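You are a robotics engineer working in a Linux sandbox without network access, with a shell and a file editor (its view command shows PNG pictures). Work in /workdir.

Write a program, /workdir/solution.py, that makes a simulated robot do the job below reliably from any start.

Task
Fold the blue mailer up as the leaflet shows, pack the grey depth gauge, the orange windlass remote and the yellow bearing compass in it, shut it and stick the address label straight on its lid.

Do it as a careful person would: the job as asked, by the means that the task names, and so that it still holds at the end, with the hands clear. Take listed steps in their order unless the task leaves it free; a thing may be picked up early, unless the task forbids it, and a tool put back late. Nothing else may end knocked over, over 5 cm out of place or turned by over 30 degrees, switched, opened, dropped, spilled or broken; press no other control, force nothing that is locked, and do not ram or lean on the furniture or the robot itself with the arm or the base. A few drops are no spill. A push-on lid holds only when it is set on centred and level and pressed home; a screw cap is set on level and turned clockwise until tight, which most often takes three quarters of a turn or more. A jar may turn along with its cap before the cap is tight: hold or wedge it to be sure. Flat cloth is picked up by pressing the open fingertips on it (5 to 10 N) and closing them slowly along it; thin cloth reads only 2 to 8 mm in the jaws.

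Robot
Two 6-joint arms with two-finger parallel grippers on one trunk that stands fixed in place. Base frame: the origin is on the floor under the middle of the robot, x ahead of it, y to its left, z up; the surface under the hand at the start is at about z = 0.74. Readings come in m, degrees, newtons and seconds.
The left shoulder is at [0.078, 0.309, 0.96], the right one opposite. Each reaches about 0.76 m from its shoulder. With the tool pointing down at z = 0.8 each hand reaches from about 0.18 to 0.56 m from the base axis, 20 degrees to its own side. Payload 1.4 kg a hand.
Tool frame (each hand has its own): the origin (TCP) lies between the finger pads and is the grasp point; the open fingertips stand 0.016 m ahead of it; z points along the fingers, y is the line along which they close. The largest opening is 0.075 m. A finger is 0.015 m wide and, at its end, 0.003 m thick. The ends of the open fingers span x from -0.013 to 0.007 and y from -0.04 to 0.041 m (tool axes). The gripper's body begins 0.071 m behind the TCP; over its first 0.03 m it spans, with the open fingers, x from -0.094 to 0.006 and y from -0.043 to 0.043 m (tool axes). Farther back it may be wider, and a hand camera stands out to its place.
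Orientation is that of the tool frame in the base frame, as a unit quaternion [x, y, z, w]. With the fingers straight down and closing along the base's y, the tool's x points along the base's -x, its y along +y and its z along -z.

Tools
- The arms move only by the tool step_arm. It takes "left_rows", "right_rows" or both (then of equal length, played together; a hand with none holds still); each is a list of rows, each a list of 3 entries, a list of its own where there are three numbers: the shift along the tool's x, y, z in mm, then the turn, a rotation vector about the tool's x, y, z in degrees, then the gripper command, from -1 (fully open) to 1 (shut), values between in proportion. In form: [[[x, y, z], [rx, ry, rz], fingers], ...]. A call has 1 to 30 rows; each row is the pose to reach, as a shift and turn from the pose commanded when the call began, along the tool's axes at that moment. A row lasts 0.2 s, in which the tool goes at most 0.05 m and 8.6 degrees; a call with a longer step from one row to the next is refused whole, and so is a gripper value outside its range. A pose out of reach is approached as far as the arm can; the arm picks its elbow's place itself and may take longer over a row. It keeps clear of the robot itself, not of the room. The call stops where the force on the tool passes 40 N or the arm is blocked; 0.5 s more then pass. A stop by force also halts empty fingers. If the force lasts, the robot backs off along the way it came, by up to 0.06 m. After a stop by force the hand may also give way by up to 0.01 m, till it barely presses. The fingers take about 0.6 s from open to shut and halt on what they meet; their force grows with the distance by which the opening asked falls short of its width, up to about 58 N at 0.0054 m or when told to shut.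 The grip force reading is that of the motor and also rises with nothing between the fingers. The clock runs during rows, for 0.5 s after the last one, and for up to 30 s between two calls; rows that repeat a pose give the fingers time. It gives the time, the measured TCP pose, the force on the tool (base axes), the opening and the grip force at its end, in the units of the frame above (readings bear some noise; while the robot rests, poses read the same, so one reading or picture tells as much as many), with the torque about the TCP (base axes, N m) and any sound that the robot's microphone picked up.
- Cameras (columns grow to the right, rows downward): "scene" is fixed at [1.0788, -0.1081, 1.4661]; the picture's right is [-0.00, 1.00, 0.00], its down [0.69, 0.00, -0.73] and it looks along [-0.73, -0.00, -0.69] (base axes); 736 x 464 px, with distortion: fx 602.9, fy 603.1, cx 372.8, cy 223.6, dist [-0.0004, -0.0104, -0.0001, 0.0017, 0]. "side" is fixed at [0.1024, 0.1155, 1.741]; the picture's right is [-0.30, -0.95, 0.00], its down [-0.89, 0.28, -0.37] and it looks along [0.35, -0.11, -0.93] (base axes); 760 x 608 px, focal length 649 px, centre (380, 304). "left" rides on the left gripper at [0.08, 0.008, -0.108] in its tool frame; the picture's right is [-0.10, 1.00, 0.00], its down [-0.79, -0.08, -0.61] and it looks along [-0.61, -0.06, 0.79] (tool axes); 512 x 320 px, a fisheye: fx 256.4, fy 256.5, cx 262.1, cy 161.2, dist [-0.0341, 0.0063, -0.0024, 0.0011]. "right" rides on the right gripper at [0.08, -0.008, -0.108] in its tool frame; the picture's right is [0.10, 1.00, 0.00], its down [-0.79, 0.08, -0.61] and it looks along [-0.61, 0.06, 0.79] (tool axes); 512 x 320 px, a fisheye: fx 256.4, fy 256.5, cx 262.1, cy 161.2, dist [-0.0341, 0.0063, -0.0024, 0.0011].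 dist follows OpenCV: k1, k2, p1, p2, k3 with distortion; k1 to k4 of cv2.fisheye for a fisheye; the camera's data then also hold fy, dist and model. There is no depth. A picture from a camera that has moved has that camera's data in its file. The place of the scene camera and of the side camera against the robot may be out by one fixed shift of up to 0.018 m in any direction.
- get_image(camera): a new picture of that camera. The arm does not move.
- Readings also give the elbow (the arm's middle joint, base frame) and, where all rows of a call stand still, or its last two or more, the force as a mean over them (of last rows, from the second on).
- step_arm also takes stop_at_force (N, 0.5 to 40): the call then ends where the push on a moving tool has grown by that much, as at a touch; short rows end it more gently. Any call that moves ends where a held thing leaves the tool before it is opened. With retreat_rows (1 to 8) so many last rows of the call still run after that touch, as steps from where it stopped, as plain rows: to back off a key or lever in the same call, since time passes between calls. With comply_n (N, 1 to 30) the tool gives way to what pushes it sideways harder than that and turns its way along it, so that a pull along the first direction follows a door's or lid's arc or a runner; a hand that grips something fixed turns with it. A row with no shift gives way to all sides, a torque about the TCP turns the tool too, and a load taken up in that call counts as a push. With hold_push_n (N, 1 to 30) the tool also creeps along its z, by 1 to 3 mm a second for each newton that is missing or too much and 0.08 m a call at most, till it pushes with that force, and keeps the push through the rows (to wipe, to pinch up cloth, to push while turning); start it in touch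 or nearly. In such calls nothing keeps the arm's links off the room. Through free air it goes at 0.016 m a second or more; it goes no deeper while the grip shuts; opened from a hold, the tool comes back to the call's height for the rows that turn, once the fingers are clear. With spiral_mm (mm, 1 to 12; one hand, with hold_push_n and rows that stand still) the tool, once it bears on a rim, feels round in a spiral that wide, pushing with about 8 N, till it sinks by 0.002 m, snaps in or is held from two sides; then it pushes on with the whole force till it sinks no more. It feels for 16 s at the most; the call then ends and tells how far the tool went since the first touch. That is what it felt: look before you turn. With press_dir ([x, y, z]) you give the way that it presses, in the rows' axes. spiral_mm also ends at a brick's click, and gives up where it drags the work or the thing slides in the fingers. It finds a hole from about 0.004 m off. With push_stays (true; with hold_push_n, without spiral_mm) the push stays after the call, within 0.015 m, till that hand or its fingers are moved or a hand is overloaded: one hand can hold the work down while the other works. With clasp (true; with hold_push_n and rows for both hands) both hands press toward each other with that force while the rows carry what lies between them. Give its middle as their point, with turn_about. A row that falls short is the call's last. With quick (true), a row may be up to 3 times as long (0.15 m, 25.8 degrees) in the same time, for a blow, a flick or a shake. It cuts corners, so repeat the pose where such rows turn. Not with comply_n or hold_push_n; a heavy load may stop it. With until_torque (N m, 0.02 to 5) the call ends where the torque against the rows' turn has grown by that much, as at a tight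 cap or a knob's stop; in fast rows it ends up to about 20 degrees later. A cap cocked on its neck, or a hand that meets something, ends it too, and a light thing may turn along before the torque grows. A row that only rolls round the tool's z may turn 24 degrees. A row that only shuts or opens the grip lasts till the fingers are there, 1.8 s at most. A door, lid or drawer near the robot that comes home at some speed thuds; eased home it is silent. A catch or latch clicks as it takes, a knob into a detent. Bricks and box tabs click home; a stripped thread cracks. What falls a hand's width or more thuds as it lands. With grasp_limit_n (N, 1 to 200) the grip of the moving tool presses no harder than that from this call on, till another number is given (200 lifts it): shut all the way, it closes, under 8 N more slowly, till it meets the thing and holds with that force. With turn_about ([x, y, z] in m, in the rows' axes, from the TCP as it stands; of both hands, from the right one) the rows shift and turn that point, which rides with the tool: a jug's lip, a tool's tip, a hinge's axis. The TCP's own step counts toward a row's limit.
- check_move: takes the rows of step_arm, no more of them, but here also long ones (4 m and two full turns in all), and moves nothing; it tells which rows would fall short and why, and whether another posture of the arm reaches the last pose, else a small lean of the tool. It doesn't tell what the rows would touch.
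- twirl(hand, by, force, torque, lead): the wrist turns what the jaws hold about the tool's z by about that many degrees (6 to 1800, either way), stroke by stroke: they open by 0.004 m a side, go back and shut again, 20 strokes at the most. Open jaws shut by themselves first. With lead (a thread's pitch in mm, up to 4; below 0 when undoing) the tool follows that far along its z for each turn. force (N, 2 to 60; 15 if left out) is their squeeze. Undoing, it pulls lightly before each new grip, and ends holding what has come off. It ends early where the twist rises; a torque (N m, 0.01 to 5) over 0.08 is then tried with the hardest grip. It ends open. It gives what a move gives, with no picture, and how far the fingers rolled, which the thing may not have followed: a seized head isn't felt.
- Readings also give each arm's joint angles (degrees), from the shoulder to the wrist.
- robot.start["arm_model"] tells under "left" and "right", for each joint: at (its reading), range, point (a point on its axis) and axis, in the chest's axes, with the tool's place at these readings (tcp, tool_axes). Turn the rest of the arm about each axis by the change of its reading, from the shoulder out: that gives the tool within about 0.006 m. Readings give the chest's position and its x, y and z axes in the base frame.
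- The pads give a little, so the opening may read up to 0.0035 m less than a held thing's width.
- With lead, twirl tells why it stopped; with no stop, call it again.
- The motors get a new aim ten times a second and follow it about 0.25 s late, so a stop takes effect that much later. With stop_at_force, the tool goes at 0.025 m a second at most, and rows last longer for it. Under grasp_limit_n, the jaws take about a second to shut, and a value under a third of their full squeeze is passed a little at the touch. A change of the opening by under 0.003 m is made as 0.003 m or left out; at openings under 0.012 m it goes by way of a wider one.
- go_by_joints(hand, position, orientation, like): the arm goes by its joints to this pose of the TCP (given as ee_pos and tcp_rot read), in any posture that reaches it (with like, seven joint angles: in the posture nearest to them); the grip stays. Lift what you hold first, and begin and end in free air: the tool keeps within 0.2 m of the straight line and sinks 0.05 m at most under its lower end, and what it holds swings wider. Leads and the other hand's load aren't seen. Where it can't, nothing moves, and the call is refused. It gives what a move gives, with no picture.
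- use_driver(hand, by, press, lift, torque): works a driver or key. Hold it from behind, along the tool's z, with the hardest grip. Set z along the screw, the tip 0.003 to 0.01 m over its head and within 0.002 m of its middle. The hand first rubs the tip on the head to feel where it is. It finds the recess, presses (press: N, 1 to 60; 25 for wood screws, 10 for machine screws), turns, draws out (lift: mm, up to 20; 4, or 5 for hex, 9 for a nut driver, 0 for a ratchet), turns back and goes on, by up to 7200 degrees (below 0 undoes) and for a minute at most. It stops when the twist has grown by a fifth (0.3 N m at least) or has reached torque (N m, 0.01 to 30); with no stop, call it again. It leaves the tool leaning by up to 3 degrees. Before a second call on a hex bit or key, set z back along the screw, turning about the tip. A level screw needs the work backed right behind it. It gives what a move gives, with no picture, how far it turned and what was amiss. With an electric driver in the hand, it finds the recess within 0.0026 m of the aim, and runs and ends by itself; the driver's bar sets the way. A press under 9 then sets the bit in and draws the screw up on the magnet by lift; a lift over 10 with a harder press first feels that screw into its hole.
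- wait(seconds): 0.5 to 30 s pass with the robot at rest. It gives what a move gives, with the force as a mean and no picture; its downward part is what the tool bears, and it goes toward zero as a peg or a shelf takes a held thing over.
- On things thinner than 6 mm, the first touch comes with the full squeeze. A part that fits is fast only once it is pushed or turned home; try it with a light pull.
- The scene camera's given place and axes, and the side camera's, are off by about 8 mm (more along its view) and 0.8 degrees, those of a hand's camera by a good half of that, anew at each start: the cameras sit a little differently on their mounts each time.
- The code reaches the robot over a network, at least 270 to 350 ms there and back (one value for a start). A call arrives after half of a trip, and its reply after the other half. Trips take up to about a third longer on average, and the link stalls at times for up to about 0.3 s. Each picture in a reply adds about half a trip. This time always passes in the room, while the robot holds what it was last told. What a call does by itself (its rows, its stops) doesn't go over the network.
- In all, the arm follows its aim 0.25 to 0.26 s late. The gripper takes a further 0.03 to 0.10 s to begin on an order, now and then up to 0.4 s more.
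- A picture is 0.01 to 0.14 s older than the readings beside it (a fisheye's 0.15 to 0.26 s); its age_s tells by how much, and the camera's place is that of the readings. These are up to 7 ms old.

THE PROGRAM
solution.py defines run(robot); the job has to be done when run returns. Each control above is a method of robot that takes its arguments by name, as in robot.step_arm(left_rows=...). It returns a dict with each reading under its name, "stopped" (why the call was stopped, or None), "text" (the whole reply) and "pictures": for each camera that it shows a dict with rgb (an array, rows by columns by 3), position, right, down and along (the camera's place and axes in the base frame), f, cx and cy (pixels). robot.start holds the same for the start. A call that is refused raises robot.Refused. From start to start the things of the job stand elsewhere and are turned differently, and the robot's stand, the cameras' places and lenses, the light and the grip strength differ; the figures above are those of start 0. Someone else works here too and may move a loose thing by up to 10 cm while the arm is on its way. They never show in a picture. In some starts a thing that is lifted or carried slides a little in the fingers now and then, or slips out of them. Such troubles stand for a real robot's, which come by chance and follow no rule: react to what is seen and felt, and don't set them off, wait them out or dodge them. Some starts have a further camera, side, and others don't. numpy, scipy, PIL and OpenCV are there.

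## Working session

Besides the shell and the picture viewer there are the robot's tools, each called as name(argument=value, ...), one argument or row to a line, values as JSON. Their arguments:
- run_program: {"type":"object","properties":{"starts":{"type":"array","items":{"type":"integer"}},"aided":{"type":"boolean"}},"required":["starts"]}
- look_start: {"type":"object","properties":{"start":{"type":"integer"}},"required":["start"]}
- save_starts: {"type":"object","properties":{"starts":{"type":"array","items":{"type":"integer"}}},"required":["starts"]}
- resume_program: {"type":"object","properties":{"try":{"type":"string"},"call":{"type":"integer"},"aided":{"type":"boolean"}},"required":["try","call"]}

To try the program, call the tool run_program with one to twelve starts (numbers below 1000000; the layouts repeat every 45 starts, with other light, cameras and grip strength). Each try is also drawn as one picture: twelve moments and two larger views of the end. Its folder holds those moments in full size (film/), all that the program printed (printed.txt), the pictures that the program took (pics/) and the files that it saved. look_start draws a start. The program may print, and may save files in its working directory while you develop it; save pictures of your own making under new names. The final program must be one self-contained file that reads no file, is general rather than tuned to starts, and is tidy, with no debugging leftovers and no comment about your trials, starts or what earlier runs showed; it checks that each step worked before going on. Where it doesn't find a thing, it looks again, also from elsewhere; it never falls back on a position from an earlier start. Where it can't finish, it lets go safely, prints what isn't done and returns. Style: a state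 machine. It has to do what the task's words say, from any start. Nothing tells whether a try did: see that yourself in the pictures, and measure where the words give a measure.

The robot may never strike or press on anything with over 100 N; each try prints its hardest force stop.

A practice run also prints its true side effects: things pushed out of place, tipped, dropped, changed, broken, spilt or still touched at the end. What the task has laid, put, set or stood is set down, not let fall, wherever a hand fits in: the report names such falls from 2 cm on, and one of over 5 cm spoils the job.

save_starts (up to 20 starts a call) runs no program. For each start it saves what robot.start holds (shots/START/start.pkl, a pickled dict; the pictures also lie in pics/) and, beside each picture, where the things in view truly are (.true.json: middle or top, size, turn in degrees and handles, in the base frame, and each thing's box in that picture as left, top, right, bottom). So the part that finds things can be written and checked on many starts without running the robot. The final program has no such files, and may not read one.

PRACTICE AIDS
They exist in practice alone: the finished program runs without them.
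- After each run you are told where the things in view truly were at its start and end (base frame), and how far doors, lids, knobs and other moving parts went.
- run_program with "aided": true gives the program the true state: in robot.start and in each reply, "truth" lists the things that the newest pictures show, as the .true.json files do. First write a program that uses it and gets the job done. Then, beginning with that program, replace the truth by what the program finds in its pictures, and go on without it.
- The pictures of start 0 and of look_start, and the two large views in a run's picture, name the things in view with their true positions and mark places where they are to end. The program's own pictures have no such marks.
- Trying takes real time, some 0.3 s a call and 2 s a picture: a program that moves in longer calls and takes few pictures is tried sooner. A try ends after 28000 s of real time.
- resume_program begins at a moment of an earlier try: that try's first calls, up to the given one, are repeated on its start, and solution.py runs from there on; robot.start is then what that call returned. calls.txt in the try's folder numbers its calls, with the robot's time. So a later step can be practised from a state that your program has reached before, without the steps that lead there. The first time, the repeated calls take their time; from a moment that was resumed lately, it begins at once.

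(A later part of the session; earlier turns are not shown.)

View /workdir/v/a.png

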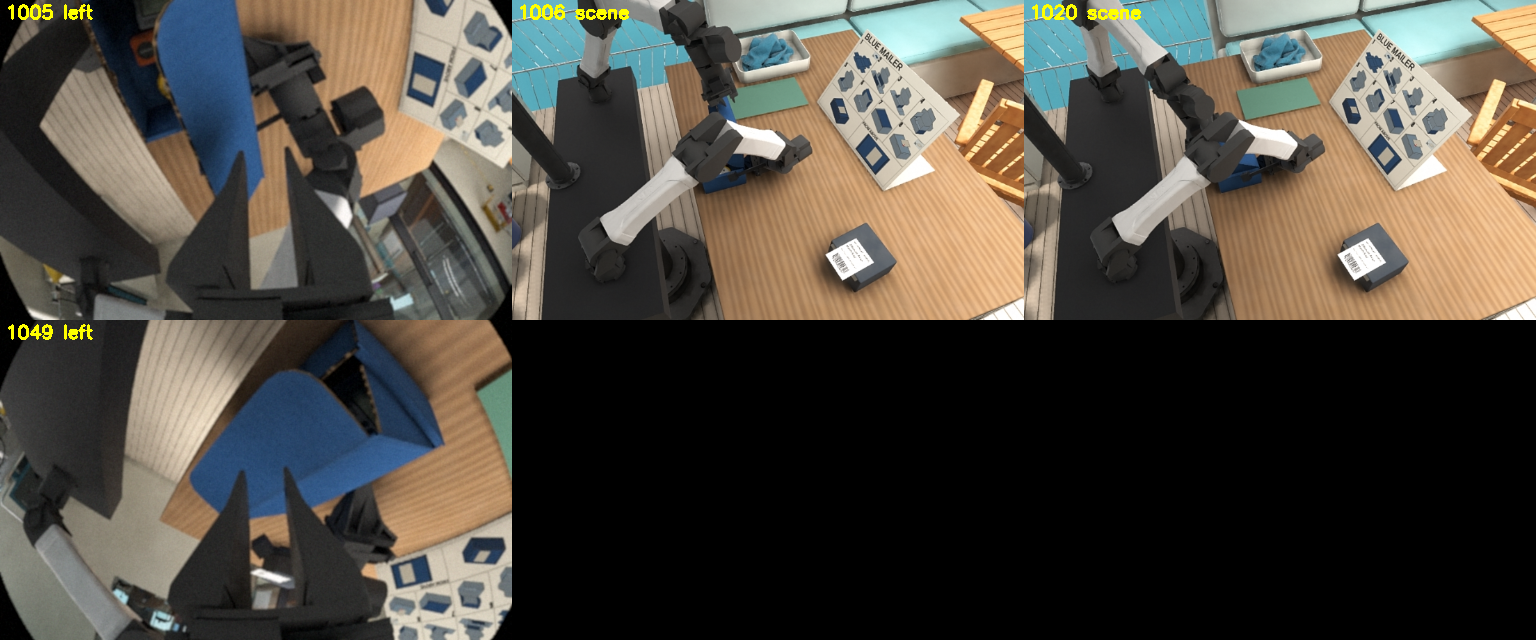

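```bash
cd /workdir/dev; wc -l p*.py z80_run.py x_dev.py; cat mk.sh; cat z80_run.py; ls /workdir
```

```text
   186 p10_base.py
    60 p15_body.py
    82 p20_model.py
    99 p25_view.py
   229 p30_fit.py
   228 p40_arm.py
   153 p42_room.py
    99 p44_things.py
   123 p45_eyes.py
   258 p50_work.py
   309 p55_flap.py
   110 p56_lid.py
    73 p57_pack.py
    64 p58_label.py
   423 p60_hands.py
   460 p70_job.py
    18 pk.py
     5 prof.py
    19 z80_run.py
   127 x_dev.py
  3125 total
#!/bin/bash
cd /workdir/dev; cat p[0-9][0-9]_*.py "$@" > ../solution.py; python3 -m py_compile ../solution.py; date


def run(robot):
    job, state, visits, upset = Job(robot), 'survey', dict.fromkeys(STATES, 0), False
    while state != 'done':
        work, patience = STATES[state]
        visits[state] += 1
        if visits[state] > patience:
            job.give_up()
            print(f'Stopped at "{state}". Not done: {", ".join(job.left_to_do()) or "nothing"}.')
            return
        try:
            if upset:
                job.recover()
            state, upset = work(job), False
        except Setback as setback:
            print(f'Setback at "{state}": {setback}')
            upset = True
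    print('The mailer is folded, packed, shut and labelled.')
__pycache__
dev
dev_bak_060
dev_bak_063
pics
runs
shots
solution.py
start0
v
```

```bash
cd /workdir/dev; cat p55_flap.py
```

```text
# ---------------------------------------------------------------- ways to fold a flap
# Each of these builds a manoeuvre from a few numbers, or a stack of manoeuvres from arrays of them.

FINGER_RIM = np.array([(x, side * np.interp(-z, (-0.016, 0, 0.03, 0.055), (0.0025, 0.004, 0.012, 0.022)), z)
                       for z in np.arange(TIP, -0.05, -0.003) for x in (0.007, z - 0.021) for side in (1, -1)])
CREASE_MOMENTS, TABLE_FRICTION = (0.6, 1.1), 0.6


def depth_inside(name, points, way=None):
    """How far points of the flat blank lie inside a panel, or how far it is from them to its outline along a way."""
    bounds = BOUNDS[NAMES.index(name)]
    bounds = bounds[size(bounds[:, :2]) > 0]
    depths = bounds[:, 2] - points[..., :2] @ bounds[:, :2].T
    if way is not None:
        depths = depths / np.maximum(way[..., :2] @ bounds[:, :2].T, 0.01)
    return depths.min(-1)


class Flap:
    """A panel's own frame: x runs out from its crease, y along the crease, z out of its inner face."""

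    def __init__(self, mailer, name):
        _, point, axis, outline = PANELS[name]
        self.flat = frame(np.array([cross(Z, axis), -axis, Z]).T, point)
        self.frame, self.name = mailer.panel(name) @ self.flat, name
        self.axes, self.run = self.frame[:3, :3], -axis.sum()
        own = (outline - point[:2]) @ self.flat[:2, :2]
        self.length, self.moment = own[:, 0].max(), CREASE_MOMENTS[abs(axis).argmax()] * np.ptp(own[:, 1])
        self.middle = self.run * own[:, 1].mean()

    def point(self, along, out, up=0.0):
        """along is the blank's u or v, whichever runs along the crease."""
        return carry(self.frame, vector(out, self.run * along, up))

    def folding(self, degrees):
        """The motion of the flap when it is folded further."""
        return hinge(self.frame[:3, 3], -self.axes[:, 1], degrees)

    def inside(self, along, out, way=None):
        return depth_inside(self.name, carry(self.flat, vector(out, self.run * along, 0)),
                            None if way is None else turned(self.flat, way))


def corner(lean):
    """The x of the fingertip's corner that leads when the tool leans about its y."""
    return 0.0005 - 0.0055 * np.tanh(lean / 3)


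def sign(x):
    return np.where(x < 0, -1.0, 1.0)


def backed_off(pose, distance):
    return pose @ shift(0, 0, -distance)


def edge_pinch(mailer, name, along, flip, lean, top):
    """Lifts a flap by top degrees: one fingertip bears down on its crease while the other squeezes its edge."""
    flap, flip, press, rest = Flap(mailer.folded({name: 0}), name), sign(flip), 17, mailer.folds[name]
    span = flap.length * math.cos(math.radians(rest)) + 0.004
    touch = [n for n in NAMES if CARRIED[NAMES.index(n), NAMES.index(name)]]

    def step(angle=0, out=0.0, tilt=0, height=0.0, force=0.0, share=0.0, told=None, card=None, opening=span):
        rotation = flap.axes @ turn(Y, math.degrees(CARD / span) + tilt) @ leaning(-90 * flip, 0, lean)
        foot = flap.point(along, opening - 0.005 + out, height - CARD / 2)
        pose = flap.folding(angle) @ tool_at(rotation, foot, vector(corner(lean), flip * opening / 2, TIP))
        at = carry(pose, vector(corner(lean), flip * opening * (share - 0.5), TIP))
        return Step(pose, opening, -force * Z, at, card, touch, told)

    if rest < 3:
        hover = step(0, 0.005, 3, 0.015, card=mailer)
        land = [step(0, 0.005, 3), step(0, 0.005, 3, 0, 2, 1), step(0, -0.001, 3, 0, 0.5, 1), step(force=3, share=0.5),
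                step(force=press, share=0.15, card=mailer)]
    else:
        wide = min(span + 0.01, OPEN)
        hover = step(height=0.015 + flap.length * math.sin(math.radians(rest)), card=mailer, opening=wide)
        land = [step(0, 0, -2, 0.002, opening=wide), step(0, 0, -2, 0.002, press, card=mailer, opening=wide)]
    return Manoeuvre(
        liking=top / 60 - (lean / 50) ** 2, hover=[hover], land=land,
        squeeze=[step(force=press, share=0.15 * (rest < 3), told=span / 2)] * 3,
        lift=[step(top * k / 12, force=press, told=span / 2, card=mailer if k % 6 == 0 else None) for k in range(1, 13)],
        leave=[step(top, force=press / 2, told=OPEN), step(top, told=OPEN, card=mailer),
               step(top, height=0.035 + 0.6 * flap.length * math.sin(math.radians(rest)), told=OPEN, card=mailer)])


def springs_to(top):
    """Where a crease comes to rest after it was held at top degrees for a while."""
    return 0.59 * top - 4


def bending(mailer, *legs):
    """The mailer's states on the way through these folds, each with the share of its full moment that each crease has."""
    rest, most, now, states = dict(mailer.folds), dict(mailer.folds), mailer.folds, []
    for leg in legs:
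        count = 1 + int(max(abs(angle - now[name]) for name, angle in leg.items()) / 24)
        for share in np.arange(1, count + 1) / count:
            state = mailer.folded(now | {name: now[name] + share * (angle - now[name]) for name, angle in leg.items()})
            for name, angle in state.folds.items():
                most[name] = max(most[name], angle)
                rest[name] = min(max(rest[name], springs_to(most[name])), angle)
                state.efforts[name] = (angle - rest[name]) / 42
            states.append(state)
        now = states[-1].folds
    return states


def crank(mailer, name, creases, fold, ease, press, along, out, slant, flip, gap=0.022):
    """Takes a flap by its faces and leads it through the states of fold and of ease, bearing down meanwhile.

    creases are those that bend, from the flap inward; the last one takes the downward push.
    """
    first, touch, heading = Flap(mailer, name), [name], turn(Z, slant)
    depth = np.clip(first.inside(along, out, heading[..., 0]), 0, 0.06)
    held = tool_at(heading @ turn(Y, 90) @ leaning(90 * sign(flip)), vector(out, first.run * along, 0))

    def step(state, loaded=True, opening=CARD, told=0, back=0.0):
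        pose = Flap(state, name).frame @ backed_off(held, back)
        if not loaded:
            return Step(pose, opening, card=state, touch=touch, told=told)
        outer, root = Flap(state, creases[0]), Flap(state, creases[-1])
        at, foot = (f.point((pose[..., :3, 3] - f.frame[:3, 3]) @ f.axes[:, 1] * f.run, 0) for f in (outer, root))
        own, inner = (state.efforts[f.name] * f.moment for f in (outer, root))
        down = -press * max(state.efforts.values()) * Z
        return Step(pose, opening, (inner - own) / root.length * root.axes[:, 2] + down, at, state, touch, told,
                    cross(foot - at, down) - own * outer.axes[:, 1])

    last = (fold + ease)[-1]
    return Manoeuvre(
        margins=[(first.inside(along, out) - 0.008) / 0.005, (0.045 - depth) / 0.015],
        hover=[Step(first.frame @ backed_off(held, depth + 0.014), gap, card=mailer)],
        enter=[step(mailer, False, gap, gap)], shut=[Step(first.frame @ held, CARD, told=0)] * 2,
        work=[step(state) for state in fold], ease=[step(state) for state in ease],
        leave=[step(last, False, gap, gap, back) for back in (0, 0, depth + 0.016)])


def bearing(flap, rotation, along, depth, clear=0.0):
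    """The pose in which the shut fingers bear on a flap's edge or outer face, where they touch, a margin, and the
    way that their side runs there. They reach past the edge by depth, or as far as the table lets them."""
    local = flap.axes.T @ rotation
    past = local[..., 2, 2] < 0
    down = unit(vector(np.where(past, local[..., 0, 2], -1), 0, local[..., 2, 2] * past))
    away = vector(np.maximum(-down[..., 2], 1e-3), 0, np.minimum(down[..., 0], -0.05))
    rim = (FINGER_RIM - (0, 0, TIP)) @ np.swapaxes(local, -1, -2)

    def touching(reach):
        tip = vector(flap.length, flap.run * along, 0) + scaled(down, reach)
        points = rim + tip[..., None, :]
        needed = np.minimum((-CARD / 2 - points[..., 2]) / away[..., 2:], (flap.length - points[..., 0]) / away[..., :1]).max(-1)
        return tip + scaled(away, needed + clear), needed

    (short, _), (tip, needed) = touching(depth - 0.008), touching(depth)
    ramp = turned(flap.axes, unit(tip - short))
    sunk = TABLE - 0.001 - carry(flap.frame, tip)[..., 2] - (rim @ flap.axes[2]).min(-1)
    pose = frame(position=scaled(ramp, np.maximum(sunk, 0) / np.minimum(ramp[..., 2], -0.3))) @ flap.frame @ tool_at(local, tip)
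    contact = flap.point(along, flap.length - depth * np.clip(local[..., 2, 2] * 4, 0, 1))
    return pose, contact, np.minimum((-away[..., 2] - 0.3) / 0.35, (0.02 - needed) / 0.008), ramp


def crease_force(state, name, crease, contact):
    """The force at a point of a panel that just bends a crease."""
    flap, root = Flap(state, name), Flap(state, crease)
    lever = (contact - root.frame[:3, 3]) @ flap.axes[:, 0]
    return scaled(flap.axes[:, 2], root.moment / np.maximum(lever, 0.02))


def push(states, name, crease, along, depth, *angles):
    """Folds a crease through the states, the shut fingers behind a flap; angles are those of the tool at the start and end.

    A flap that leads another crease curls up by itself unless the fingers come under it at a shallow slope.
    The front wall grows stiffer toward the end, where it bends its flat ears back against the side walls.
    """
    begin, end, touch, margins, ramps = np.array(angles[:3]), np.array(angles[3:]), [name], [], []
    folds = [state.folds[crease] for state in states]

    def step(state, clear=0.0, effort=0.0):
        share = (state.folds[crease] - folds[0]) / (max(folds) - folds[0])
        rotation = states[0].place[:3, :3] @ leaning(*(begin + share * (end - begin)))
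        pose, contact, margin, ramp = bearing(Flap(state, name), rotation, along, depth, clear)
        margins.append(margin), ramps.append(ramp[..., 2])
        return Step(pose, 0, effort * crease_force(state, name, crease, contact), contact, state, touch)

    enter, leave = step(states[0], 0.006), step(states[-1], 0.008)
    fold = [step(state, 0, min(1, (angle - folds[0]) / 28) + (name == 'front') * max(0, angle - 135) / 7)
            for state, angle in zip(states[:-1], folds)]
    ease = [step(state, 0, (state.folds[crease] - folds[-1]) / (max(folds) - folds[-1]))
            for state in states[-3::-1] if state.folds[crease] > folds[-1]]
    shallow = (ramps[0] + 0.92) / 0.16 if name != crease else 2
    return Manoeuvre(
        margins=[np.min(margins, 0), shallow], liking=-(abs(end - begin).sum(0) / 300) ** 2,
        hover=[Step(backed_off(enter.pose, depth + 0.014), 0, card=states[0], touch=touch)], enter=[enter], fold=fold,
        leave=ease + [leave, Step(backed_off(leave.pose, depth + 0.016), 0, card=states[-1], touch=touch)])


def wall_parts(side):
    return [side + part for part in (' outer', ' top', ' inner')]


def ears_of(side):
    return [side + ' front ear', side + ' back ear']


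def roll(mailer, side, along, lean, tilt):
    """Rolls a raised side wall over the ears and squeezes it shut; one finger leads it and the other backs it.

    The leading fingertip first pushes close to the narrow top strip, so that both of the strip's creases give.
    Their springs then share the bend, which takes the tabs down into their slots.
    """
    outer, top, inner = parts = wall_parts(side)
    flip, base, gap = SIDE[side], Flap(mailer.folded({outer: 0}), outer), 0.034
    rest, touch = np.array([mailer.folds[name] for name in parts]), parts + ears_of(side)

    def state(folds):
        return mailer.folded(dict(zip(parts, folds)))

    def turned_by(degrees):
        return base.axes @ turn(Y, degrees) @ leaning(-90 * flip, 0, lean)

    def leading(folds, out, push, opening=gap, clear=0.0):
        folds = np.maximum(folds, rest)
        card = state(folds)
        flap = Flap(card, inner)
        contact = flap.point(along, out, -CARD / 2 - clear)
        pose = tool_at(turned_by(np.maximum(tilt, min(112 - folds.sum(), 48))), contact,
                       vector(corner(lean), -flip * (opening / 2 + np.interp(folds.sum(), (150, 190), (0.003, 0.001))), TIP))
        return Step(pose, opening, push * unit(flap.axes[:, 2] - 0.3 * (folds.sum() > 160) * base.axes[:, 0]), contact, card, touch)

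    def combing(height, share, folds, opening=gap, down=0.0, told=None, cant=0.0):
        back = base.point(along, CARD / 2, height - CARD / 2)
        pose = tool_at(turned_by(share * tilt - cant), back, vector(corner(lean), flip * opening / 2, TIP))
        return Step(pose, opening, -down * Z - 0.8 * (told is None) * base.axes[:, 0], None, state(folds), touch, told)

    enter, home, thick = leading(rest, 0.016, 0, 0.048, 0.007), (90, 85, 95), 0.0098
    bend = [leading((angle, 0, rest[2] + 3), 0.016, push, opening) for angle, push, opening in
            ((0, 0, 0.048), (60, 0.4, 0.041), (75, 0.7, gap))]
    bend += [leading(folds, out, push) for folds, out, push in (
        ((90, 6, 28), 0.016, 1.8), ((90, 14, 38), 0.016, 3.6), ((90, 30, 43), 0.016, 3.6), ((90, 48, 46), 0.018, 3.2),
        ((90, 64, 48), 0.024, 2.6))]
    return Manoeuvre(
        liking=-((lean + 25) / 50) ** 2 - ((tilt - 24) / 25) ** 2 + 5 * along, snug=0.3,
        hover=[Step(backed_off(enter.pose, 0.035), enter.opening, card=mailer, touch=touch)], enter=[enter], bend=bend,
        comb=[combing(height, share, folds, down=down) for height, share, folds, down in (
            (0.047, 0.7, (90, 70, 48), 3), (0.042, 0.3, (90, 85, 48), 4), (0.03, 0, (90, 98, 50), 4), (0.015, 0, (90, 98, 58), 3))],
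        squeeze=[combing(0.015, 0, folds, opening, 1, cant=1) for opening, folds in ((0.025, (90, 90, 75)), (0.017, home))],
        shut=[combing(0.015, 0, home, thick, told=0, cant=cant) for cant in (1, 1, 5, 5)],
        drag=[combing(height, 0, home, thick, down, 0, 2) for height, down in ((0.015, 0), (0.013, 8), (0.009, 14))],
        leave=[combing(height, 0, home, 0.026, told=0.026) for height in (0.012, 0.012, 0.09)])


def seat(mailer, side, along, flip, askew, lean, opening):
    """Presses on the top of a rolled wall with both fingertips, each across it."""
    touch = wall_parts(side) + ears_of(side)
    ridge = Flap(mailer, side + ' top').point(along, 0.0045, -CARD / 2)
    rotation = mailer.place[:3, :3] @ leaning(90 * sign(flip) + askew, 0, lean)

    def step(up=0.0, force=0.0):
        return Step(tool_at(rotation, ridge + up * Z), opening, -force * Z, None, mailer, touch)

    return Manoeuvre(
        liking=-(askew / 25) ** 2 - (lean / 20) ** 2 - (along / 0.03) ** 2 + 8 * opening,
        hover=[step(0.02)], enter=[step(0.002)], work=[step(0, 6), step(-0.001, 18), step(-0.002, 28)], leave=[step(), step(0.03)])


def bear_down(states, pushes, press, u, v, yaw, lean, opening):
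    """Holds the mailer down with both fingertips on one of the panels that lie flat through all the states.

    Only the friction under the fingertips keeps the worker's pushes from swivelling the mailer about them.
    """
    flat = np.all([state.frames()[:, 2, 2] > 0.99 for state in states], 0)
    panels = [name for name in ('floor', 'back', 'lid', 'left outer', 'right outer') if flat[NAMES.index(name)]]
    pose = states[0].place @ tool_at(leaning(yaw, 0, lean), vector(u, v, CARD), vector(corner(lean), 0, TIP))
    across = scaled(turned(turn(Z, yaw), Y)[..., :2], opening / 2 + 0.002)
    tips = vector(u, v) + np.array([across, -across])
    inside = np.max([depth_inside(name, tips).min(0) for name in panels], 0)
    swivel = np.max([abs(cross(step.at - pose[..., :3, 3], step.force)[..., 2] + step.moment[2])
                     for step in pushes if step.force[2] > -0.7 * size(step.force)], 0, initial=0)
    return Manoeuvre(
        margins=[(inside - 0.003) / 0.006, 2 - 2 * swivel / (TABLE_FRICTION * press * opening / 2)], liking=-0.1 * (abs(v) > 0.1),
        hover=[Step(shift(0, 0, 0.025) @ pose, opening, card=states[0])], enter=[Step(pose, opening)], shut=[],
        work=[Step(pose, opening, -press * Z, card=state, touch=panels) for state in states],
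        leave=[Step(pose, opening), Step(shift(0, 0, 0.025) @ pose, opening, card=states[-1])])


def wall_grip(states, side, press, along, depth, lean, flip):
    """Takes the mailer by a finished wall, and carries it or holds it down through the states."""
    first, last = states[0], states[-1]
    if side == 'front':
        touch, thick, yaw, spot = [side], CARD, 0, vector(-0.0625, along, 0.07 - depth)
    else:
        touch = wall_parts(side) + ears_of(side)
        thick, yaw, spot = 0.0095, 90, vector(along, SIDE[side] * 0.1, 0.07 - depth)
    held = tool_at(leaning(yaw + 90 * sign(flip), 0, lean), spot)

    def step(card, opening=thick, told=0, up=0.0, down=0.0):
        return Step(card.place @ shift(0, 0, up) @ held, opening, -down * Z, None, card, touch, told)

    return Manoeuvre(
        liking=-(lean / 60) ** 2,
        hover=[step(first, 0.03, 0.03, depth + 0.02)], enter=[step(first, 0.03, 0.03)], shut=[step(first)] * 2,
        work=[step(state, down=press) for state in states],
        leave=[step(last), step(last, 0.03, 0.03), step(last, 0.03, 0.03), step(last, 0.03, 0.03, depth + 0.02)])


def stroke(mailer, name, crease, top, end, press, *grip, gap=0.022):
    """Cranks a crease to top degrees by a flap, and eases it back to end."""
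    states = bending(mailer, {crease: top}, {crease: end})
    count = 1 + int(np.argmax([state.folds[crease] for state in states]))
    return crank(mailer, name, [crease], states[:count], states[count:], press, *grip, gap=gap)
```

```bash
cd /workdir/dev; cat p60_hands.py
```

```text
# ---------------------------------------------------------------- choosing hands and places, and doing the folds

ROOMY, TIGHT = 0.7, 0.45
EITHER = (-1, 1)
ANY_LEAN = [(-180, 180), (-50, 50), (-45, 45)]
BACK_EAR_GRIP = [(0.08, 0.115), (0.02, 0.047), (-90, 120), EITHER]
WALL_GRIP = [(-0.042, 0.03), (0.022, 0.045), (-46, 46), EITHER]
FRONT_GRIP = [(-0.08, 0.08), (0.022, 0.04), (-46, 46), EITHER]
ANY_PUSH = [(0.016, 0.022)] + 2 * [(-180, 180), (-58, 58), (-45, 45)]
INNER_GRIP = [(-0.045, 0.045), (0.025, 0.052), (-100, 100), EITHER]
ROLL = [(-0.03, 0.025), (-45, 10), (14, 30)]
SEAT = [(-0.02, 0.02), EITHER, (-25, 25), (-14, 14), (0.004, 0.05)]


def card_balls(mailer):
    """The mailer's cut edges as balls in its own frame."""
    index = np.flatnonzero(SAMPLE_CUT & ~SAMPLE_SLIT)[::2]
    points = carry(mailer.at(np.eye(4)).frames()[SAMPLE_PANEL[index]], vector(*SAMPLE_PLACE[index].T, CARD / 2))
    return vector(*points.T, CARD / 2)


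def hands_for(name):
    """Both hands, first the one on that panel's side."""
    return ('left', 'right') if name.startswith('left') else ('right', 'left')


def either(hands, build, bounds):
    """The options to do one errand with one of these hands."""
    return [[Errand(hand, build, bounds)] for hand in hands]


class Hands(Workplace):
    """Plans manoeuvres and carries them out.

    An option is a list of errands: the first is to be done now, the others must be possible at the same place.
    """

    def __init__(self, robot):
        super().__init__(robot)
        self.wish = None        # the spot where the mailer had best lie
        self.cramped = False    # whether the last errand found no room, so that another spot is to be tried
        self.unsure = {}        # ranges of the folds that were worked on and are not yet measured
        self.letting_go = None  # the hand that helps with one errand, and its steps to leave the mailer
        self.hoist = None       # the hand that holds the back wall up, its step to do so, and its steps to leave
        self.carrier = None     # the hand that carries an item or the label

    def free_hands(self, first='left'):
        busy = self.hoist[0] if self.hoist else self.carrier
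        return [hand for hand in (first, OTHER[first]) if hand != busy]

    def states_of(self, worker):
        """A function that gives the states through which a worker takes the mailer, wherever that then lies."""
        folds = [step.card.folds for step in worker().steps][::-2]
        return lambda: [self.mailer] + [self.mailer.folded(state) for state in folds[::-1]]

    def bearing_down(self, press=15):
        """Makes the errands on which the other hand could hold the mailer still for a worker."""
        def hold(worker):
            pushes, states, hand = worker().steps, self.states_of(worker), OTHER[worker.hand]
            if not self.locked:
                return [Errand(hand, lambda *p: bear_down(states(), pushes, press, *p), [
                    (-0.05, 0.06 if self.mailer.folds['back'] > 3 else 0.24), (-0.16, 0.16), (-180, 180), (-40, 40), (0.035, 0.07)])]
            side = hand if hand in self.locked else self.locked[0]
            return [Errand(hand, lambda *p: wall_grip(states(), side, 12, *p), WALL_GRIP),
                    Errand(hand, lambda *p: wall_grip(states(), 'front', 10, *p), FRONT_GRIP)][:len(self.locked)]
        return hold

    def roomiest(self, errands, other, enough=ROOMY):
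        """The plan for the first of the errands that has room, else the best one."""
        plans = []
        for errand in errands:
            plans.append(self.plan(errand, other))
            if plans[-1].margin > enough:
                break
        return max(plans, key=lambda plan: plan.margin)

    def team(self, errand, hold):
        """The least margin and the plans of a worker and its helper, who take turns to make room for each other."""
        teams, other = [], None
        for attempt in range(3):
            worker = self.plan(errand, other)
            if worker.margin < 0 and other is None:
                return worker.margin, worker, None
            helper = self.roomiest(hold(worker), self.sweep(worker))
            teams.append((min(worker.margin, helper.margin), worker, helper))
            if helper.margin > min(teams[0][1].margin - 0.01, ROOMY) and worker.margin > min(teams[0][1].margin - 0.15, ROOMY):
                break
            other = self.sweep(self.roomiest(hold(worker), self.sweep(worker, 0.08)) if attempt == 0 else helper)
        return max(teams, key=lambda team: team[0])

    def choose(self, options, hold=None):
        """The least margin, the errand and the helper's errand of the first option that has room, else of the best."""
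        best = (-np.inf,)
        for errand, *others in options:
            if hold:
                margin, worker, helper = self.team(errand, hold)
            else:
                worker, helper = self.plan(errand, self.parked(OTHER[errand.hand])), None
                margin = worker.margin
            margin = min([margin] + [self.plan(other).margin for other in others if margin > 0])
            best = max(best, (margin, worker, helper), key=lambda choice: choice[0])
            if margin > ROOMY:
                break
        return best

    def station(self, errands):
        """The errands' least margin with the mailer at the spot that suits them best, and that spot."""
        balls, back, start = card_balls(self.mailer), inverse(self.mailer.place), spot_of(self.mailer.place)
        cuts = np.cumsum([3] + [len(errand.bounds) for errand in errands[:-1]])
        lack = min(self.room.gaps(moved_balls(self.mailer.place, balls)).min(), 0)

        def margins(tries):
            spots, *numbers = np.split(tries, cuts, 1)
            places, halfway = on_table(spots), on_table((spots + start) / 2)
            return np.column_stack(
                [self.room.gaps(moved_balls(places, balls)).min(1) / 0.008,
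                 (self.room.gaps(moved_balls(halfway, balls)).min(1) - lack) / 0.008 + 1.5]
                + [self.margins(errand.hand, errand.build(*own.T), None, places @ back) for errand, own in zip(errands, numbers)])

        wish = self.wish + self.cramped * self.random.uniform(-1, 1, 3) * (0.04, 0.05, 25)
        bounds = [(0.26, 0.44), (wish[1] - 0.12, wish[1] + 0.1), (-35, 30)]
        best = optimise(lambda tries: merit(margins(tries), -size((tries[:, :3] - wish) / (0.15, 0.5, 80))),
                        *zip(*bounds + [bound for errand in errands for bound in errand.bounds]), self.random, 360, 8)[0]
        return margins(best[None]).min(), best[:3]

    def way_to(self, spot):
        """Places through which the mailer can slide to a spot, or None."""
        balls, start, share = card_balls(self.mailer), spot_of(self.mailer.place), np.linspace(0, 1, 13)[:, None]

        def places(bends):
            bulge = bends[..., None, :3] * (1 - share) + bends[..., None, 3:] * share
            return on_table(start + share * (spot - start) + 4 * share * (1 - share) * bulge * (0.05, 0.05, 20))

        ends = self.room.gaps(moved_balls(on_table([start, spot]), balls)).min(1)
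        wanted = np.minimum(0.006, np.minimum(ends[0] + 0.01 * share, ends[1] + 0.01 * (1 - share)))[:, 0]

        def lack(bends):
            return np.maximum(wanted - self.room.gaps(moved_balls(places(bends), balls)).min(-1), 0).max(-1)

        bends = np.zeros(6)
        if lack(bends) > 0.001:
            bends = optimise(lambda tries: -lack(tries) - 0.0005 * size(tries), [-1] * 6, [1] * 6, self.random, 60, 6)[0]
        return list(places(bends)[2::2]) if lack(bends) < 0.005 else None

    def handles(self):
        """The standing flaps by which the mailer can be slid before it has a finished wall."""
        return [side + ' back ear' for side in ('right', 'left') if 65 < self.mailer.folds[side + ' back ear'] < 110]

    def slide(self, spot):
        """Slides the mailer to a spot, by a finished wall or else by a standing ear; tells whether it could."""
        way = self.way_to(spot)
        if way is None:
            return False

        def states():
            raised = [shift(0, 0, 0.002) @ place for place in [self.mailer.place] + way]
            return [self.mailer] + [self.mailer.at(place) for place in raised + way[-1:]]

        options = [option for side in self.locked for option in either(
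            hands_for(side), lambda *p, side=side: wall_grip(states(), side, 0, *p), WALL_GRIP)]
        options = options or [option for name in self.handles() for option in either(
            hands_for(name), lambda *p, name=name: crank(self.mailer, name, [name], states(), [], 0, *p), BACK_EAR_GRIP)]
        margin, worker, _ = self.choose(options)
        if margin < 0.15:
            return False
        self.park(OTHER[worker.hand])
        steps = self.arrive(worker)
        self.grasp(worker.hand, steps)
        self.motion.move(worker.hand, steps['work'][:-1], speed=0.012, rate=3)
        self.motion.settle([worker.hand])
        self.mailer = steps['work'][-1].card
        self.motion.move(worker.hand, steps['work'][-1:] + steps['leave'], speed=0.015, slips=3)
        self.look(self.eyes.views(worker.hand, 'scene'), 0.007, 3)
        return True

    def prepare(self, options, hold=None):
        """Plans an errand and its helper, if need be after sliding the mailer to where there is room for them."""
        margin, worker, helper = self.choose(options, hold)
        if margin < TIGHT and (self.locked or self.handles()) and self.mailer.folds['lid'] < 60:
            stations = []
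            for errands in options:
                stations.append(self.station(errands))
                if stations[-1][0] > ROOMY:
                    break
            for better, spot in sorted(stations, key=lambda station: -station[0]):
                if better > margin + 0.1 and self.slide(spot):
                    margin, worker, helper = self.choose(options, hold)
                    break
        self.cramped = margin < 0.05
        if self.cramped:
            raise Setback('there is no room for the hands')
        return worker, helper

    def arrive(self, errand, doubts=(), held=None):
        """Takes a hand to the start of its errand, looks at the mailer again, and gives the manoeuvre."""
        first, before = errand()['hover'][0], self.mailer.place
        self.travel(errand.hand, first.pose, first.told, held)
        self.look(self.eyes.views(errand.hand, 'scene'), doubts=doubts)
        way, angle = apart(before, self.mailer.place)
        if way > 0.012 or angle > 5:
            raise Setback('the mailer has moved')
        steps = errand()
        self.motion.move(errand.hand, steps['hover'])
        self.motion.settle([errand.hand])
        return steps

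    def grasp(self, hand, steps, force=25, thinnest=0.001):
        self.motion.move(hand, steps['enter'], speed=0.012)
        for limit in sorted({25, force}) if steps['shut'] else ():
            self.motion.move(hand, steps['shut'], grasp_limit_n=limit)
            if self.arms[hand].opening < thinnest:
                raise Setback('the fingers hold nothing')

    def begin(self, options, hold=None, doubts=()):
        """Plans one of the options, sets the helper on if it has one, and takes the worker to its start."""
        if self.hoist:
            worker = self.roomiest([errand for errand, *_ in options if errand.hand != self.hoist[0]], self.posture(self.hoist[0]))
            if worker.margin < 0.05:
                self.cramped = True
                raise Setback('there is no room beside the hand that holds the back wall')
            return worker, self.arrive(worker, doubts)
        worker, helper = self.prepare(options, hold)
        self.park(worker.hand if helper else OTHER[worker.hand])
        if helper:
            steps = self.arrive(helper)
            self.grasp(helper.hand, steps)
            self.motion.move(helper.hand, steps['work'][-1], speed=0.008)
            self.letting_go = helper.hand, steps['leave']
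        return worker, self.arrive(worker, doubts)

    def let_go(self):
        if self.letting_go:
            (hand, steps), self.letting_go = self.letting_go, None
            self.motion.move(hand, steps, speed=0.015, slips=3)

    def lower_hoist(self):
        if self.hoist:
            (hand, _, steps), self.hoist = self.hoist, None
            self.letting_go = hand, steps
        self.let_go()

    def verify(self, hand, expected):
        """Lets go of the mailer and measures the folds that were worked on."""
        self.mailer = self.mailer.folded(expected)
        self.let_go()
        self.measure(self.free_hands(hand), self.unsure)
        self.unsure = {}

    def withdraw(self, hand):
        """Frees a hand from whatever it was doing, far enough for its fingers to be clear of a wall between them."""
        arm, card = self.arms[hand], self.mailer.frames()
        pose, squeezing = arm.pose, arm.grip < arm.opening - 0.0008
        opening = min(arm.opening + 0.018, OPEN) if squeezing else arm.opening

        def margin(tool):
            joints, stretch = arm.true.solve(tool)
            margins = self.room.margins(Posture(arm, joints, opening), card, self.posture(OTHER[hand]))
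            return min(margins.min(), stretch / 5, 1.3)

        if squeezing or arm.load.any() or margin(pose) < 1.3 or carry(pose, (0, 0, TIP))[2] < TABLE + 0.075:
            ways = [length * unit(Z * up - pose[:3, 2]) for length in (0.08, 0.045) for up in (0, 0.6, 3)]
            away = max((shift(*way) @ pose for way in ways), key=margin)
            self.motion.move(hand, [Step(pose, opening)] * 3 + [Step(away, opening)], speed=0.012, slips=3, grasp_limit_n=200)

    def recover(self):
        """After a setback: takes the hands away and looks how things stand."""
        if self.mailer is None:
            return
        helper, self.letting_go = self.letting_go and self.letting_go[0], None
        if self.hoist and (self.cramped or self.arms[self.hoist[0]].opening < 0.001):
            helper, self.hoist = self.hoist[0], None
            self.unsure['back'] = (30, 90)
        if self.hoist:
            self.motion.move(*self.hoist[:2], speed=0.008, slips=3)
        free = self.free_hands(OTHER[helper or 'right'])
        for hand in free:
            self.withdraw(hand)
        for hand in free:
            self.park(hand)
        if self.eyes.calibrated:
            middle = carry(self.mailer.place, 0.03 * Z)
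            self.look([self.behold(free[self.random.integers(len(free))], middle), self.eyes.view('scene')], 0.01, 4,
                      ranges=self.unsure)
            self.measure(free, self.unsure)
            self.unsure = {}

    def pinch(self, name, along):
        """Creases a flat flap, so that its edge stands off the table."""
        worker, steps = self.begin(self.pinching(name, along))
        hand, rest = worker.hand, self.mailer.folds[name]
        self.unsure = {name: (0, 40)}
        self.motion.move(hand, steps['land'], speed=0.006)
        self.motion.move(hand, steps['squeeze'], grasp_limit_n=8)
        for part in (steps['lift'][:4], steps['lift'][4:]):
            self.motion.move(hand, part, grasp_limit_n=8, rate=3)
        caught = self.arms[hand].opening > 1.5 * steps['lift'][0].told
        self.motion.wait(10 if caught else 0.5)
        self.motion.move(hand, steps['leave'], grasp_limit_n=200, slips=3)
        self.verify(hand, {name: 0.6 * (rest + worker.numbers[3]) - 7 if caught else rest})

    def pinching(self, name, along):
        return either(hands_for(name), lambda *p: edge_pinch(self.mailer, name, *p), [along, EITHER, (-35, 35), (31, 50)])

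    def push_over(self, name, along, top, press):
        """Pushes a creased flap far over, so that it springs back to upright."""
        def states():
            angles = [angle for angle in (35, 55, 75, 95, 115, 130, 139) if self.mailer.folds[name] + 5 < angle < top - 3]
            return [self.mailer] + [self.mailer.folded({name: angle}) for angle in angles + [top, 0.595 * top]]

        worker, steps = self.begin(either(hands_for(name), lambda *p: push(states(), name, name, *p), [along] + ANY_PUSH),
                                   self.bearing_down(press), {name: 3})
        hand, ears = worker.hand, [side + ' front ear' for side in SIDE if name == 'front']
        self.unsure = {name: (0, 105)} | dict.fromkeys(ears, (-25, -5))
        self.motion.move(hand, steps['enter'], speed=0.012)
        boost = self.motion.bear(hand, steps['fold'], speed=0.008)
        self.motion.follow({hand: [steps['fold'][-1].boosted(boost)]}, speed=0.008)
        self.motion.wait(12)
        self.motion.move(hand, [step.boosted(min(boost, 1)) for step in steps['leave']], speed=0.015)
        self.verify(hand, {name: 0.595 * top} | dict.fromkeys(ears, -14))

    def cranking(self, name, crease, tops, bounds, hands, end=None, gap=0.022):
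        """The options to crank a crease by a flap. A flap that leads another crease is held a little farther in,
        because card that is bent back does not spring back."""
        def build(top, *grip):
            mailer = self.mailer.folded({name: self.mailer.folds[name] + 7 * (name != crease)})
            return stroke(mailer, name, crease, top, springs_to(top) if end is None else end, 5 * (name != crease), *grip, gap=gap)

        return [option for top in tops for option in either(hands, lambda *p, top=top: build(top, *p), bounds)]

    def crank_over(self, crease, options, doubts, force=200):
        worker, steps = self.begin(options, self.bearing_down(), doubts)
        hand, top = worker.hand, steps['work'][-1].card.folds[crease]
        self.grasp(hand, steps, force)
        rest = self.mailer.folds[crease]
        self.unsure = {crease: (min(rest, top) - 10, max(rest, 0.6 * top) + 6)}
        self.motion.move(hand, steps['work'])
        self.motion.wait(10)
        self.motion.move(hand, steps['ease'] + steps['leave'], speed=0.02, slips=3)
        self.verify(hand, {crease: top if top < rest else max(0.59 * top - (7 if crease == 'back' else 2), rest)})

    def squeeze_over(self, name, top):
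        """Folds a wing far over against the lid, so that it springs back to square."""
        def build(*p):
            return squeeze([self.mailer] + bending(self.mailer, {name: top}, {name: springs_to(top)}), name, *p)

        worker, steps = self.begin(either(hands_for(name), build, [(0.185, 0.215), (0.04, 0.048), (-75, 75), (0, 25), EITHER]),
                                   self.bearing_down(), {name: 3, 'lid': 3})
        hand, count = worker.hand, 1 + int(np.argmax([step.card.folds[name] for step in steps['fold']]))
        self.unsure = {name: (30, 110)}
        self.motion.move(hand, steps['enter'], speed=0.012)
        self.motion.move(hand, steps['fold'][:count], speed=0.008, slips=3, grasp_limit_n=200)
        self.motion.wait(10)
        self.motion.move(hand, steps['fold'][count:] + steps['leave'], speed=0.012, slips=3)
        self.verify(hand, {name: 0.58 * top})

    def raising(self, side, folds=()):
        def states():
            mailer = self.mailer.folded(dict(folds))
            rest = np.array([mailer.folds[name] for name in wall_parts(side)])
            bends = [(angle, rest[1] + 5 * give, rest[2] + 11 * give) for angle, give in
                     ((7, 0.4), (18, 0.8), (32, 1), (48, 1), (64, 1), (80, 1), (88, 1)) if angle > rest[0] + 4]
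            return [mailer] + [mailer.folded(dict(zip(wall_parts(side), bend))) for bend in bends + [(48, *rest[1:])]]

        return Errand(side, lambda *p: push(states(), side + ' inner', side + ' outer', *p), [(-0.035, 0.035)] + ANY_PUSH)

    def rolling(self, side, folds=()):
        return Errand(side, lambda *p: roll(self.mailer.folded(dict(folds)), side, *p), ROLL)

    def raise_side(self, side):
        """Creases a side wall by pushing its inner wall up."""
        outer, top, inner = wall_parts(side)
        steps = self.begin([[self.raising(side)]], self.bearing_down(), {inner: 3})[1]
        self.unsure = {outer: (0, 70), inner: (0, 80)}
        self.motion.move(side, steps['enter'], speed=0.012)
        self.motion.move(side, steps['fold'], speed=0.008)
        self.motion.wait(4)
        self.motion.move(side, steps['leave'], speed=0.015)
        self.verify(side, {outer: 45, inner: self.mailer.folds[inner] + 2})

    def roll_side(self, side):
        outer, top, inner = wall_parts(side)
        steps = self.begin([[self.rolling(side)]], self.bearing_down(), {outer: 3, inner: 3})[1]
        self.unsure, clicks = {outer: (30, 90), inner: (10, 110)}, self.motion.clicks
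        self.motion.move(side, steps['enter'] + steps['bend'][:3], speed=0.01, grasp_limit_n=200)
        self.motion.follow({side: steps['bend'][3:]}, 0.004, speed=0.006, slips=3)
        self.mailer = self.mailer.folded({top: 54})
        self.motion.follow({side: steps['comb']}, 0.004, speed=0.006, slips=3)
        self.motion.wait(8)
        self.motion.follow({side: steps['squeeze']}, 0.003, speed=0.004, slips=3)
        for shut in (steps['shut'][:2], steps['shut'][2:]):
            if self.motion.clicks == clicks:
                self.motion.move(side, shut, slips=3, grasp_limit_n=40)
        for step in steps['drag']:
            if self.motion.clicks == clicks:
                self.motion.move(side, [step] * 2, speed=0.002, slips=3, grasp_limit_n=6)
        self.motion.move(side, steps['leave'], speed=0.012, slips=3, grasp_limit_n=200)
        self.check_lock(side, clicks)

    def seat_side(self, side):
        clicks, options = self.motion.clicks, either(hands_for(side), lambda *p: seat(self.mailer, side, *p), SEAT)
        worker, steps = self.begin(options, doubts={side + ' outer': 2})
        self.unsure = {side + ' outer': (30, 90), side + ' inner': (10, 110)}
        self.motion.move(worker.hand, steps['enter'], speed=0.008)
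        for step in steps['work']:
            self.motion.move(worker.hand, [step] * 2, speed=0.003)
        self.motion.move(worker.hand, steps['leave'], speed=0.01)
        self.check_lock(side, clicks)

    def check_lock(self, side, clicks):
        """Takes a wall as locked if its tabs have clicked, and else measures how it stands."""
        standing = dict(zip(wall_parts(side), (90, 82, 98)))
        if self.motion.clicks == clicks:
            self.verify(side, standing)
            if self.mailer.folds[side + ' outer'] < 82:
                self.mailer = self.mailer.folded({side + ' top': 54, side + ' inner': 62})
            return
        self.locked.append(side)
        self.unsure = {}
        self.mailer = self.mailer.folded(standing | dict.fromkeys(ears_of(side), 90) | {'front': 88.5, 'back': 89})
        self.lower_hoist()
        self.look(self.eyes.views(*SIDE, 'scene'), 0.008, 4, {'lid': 3})
```

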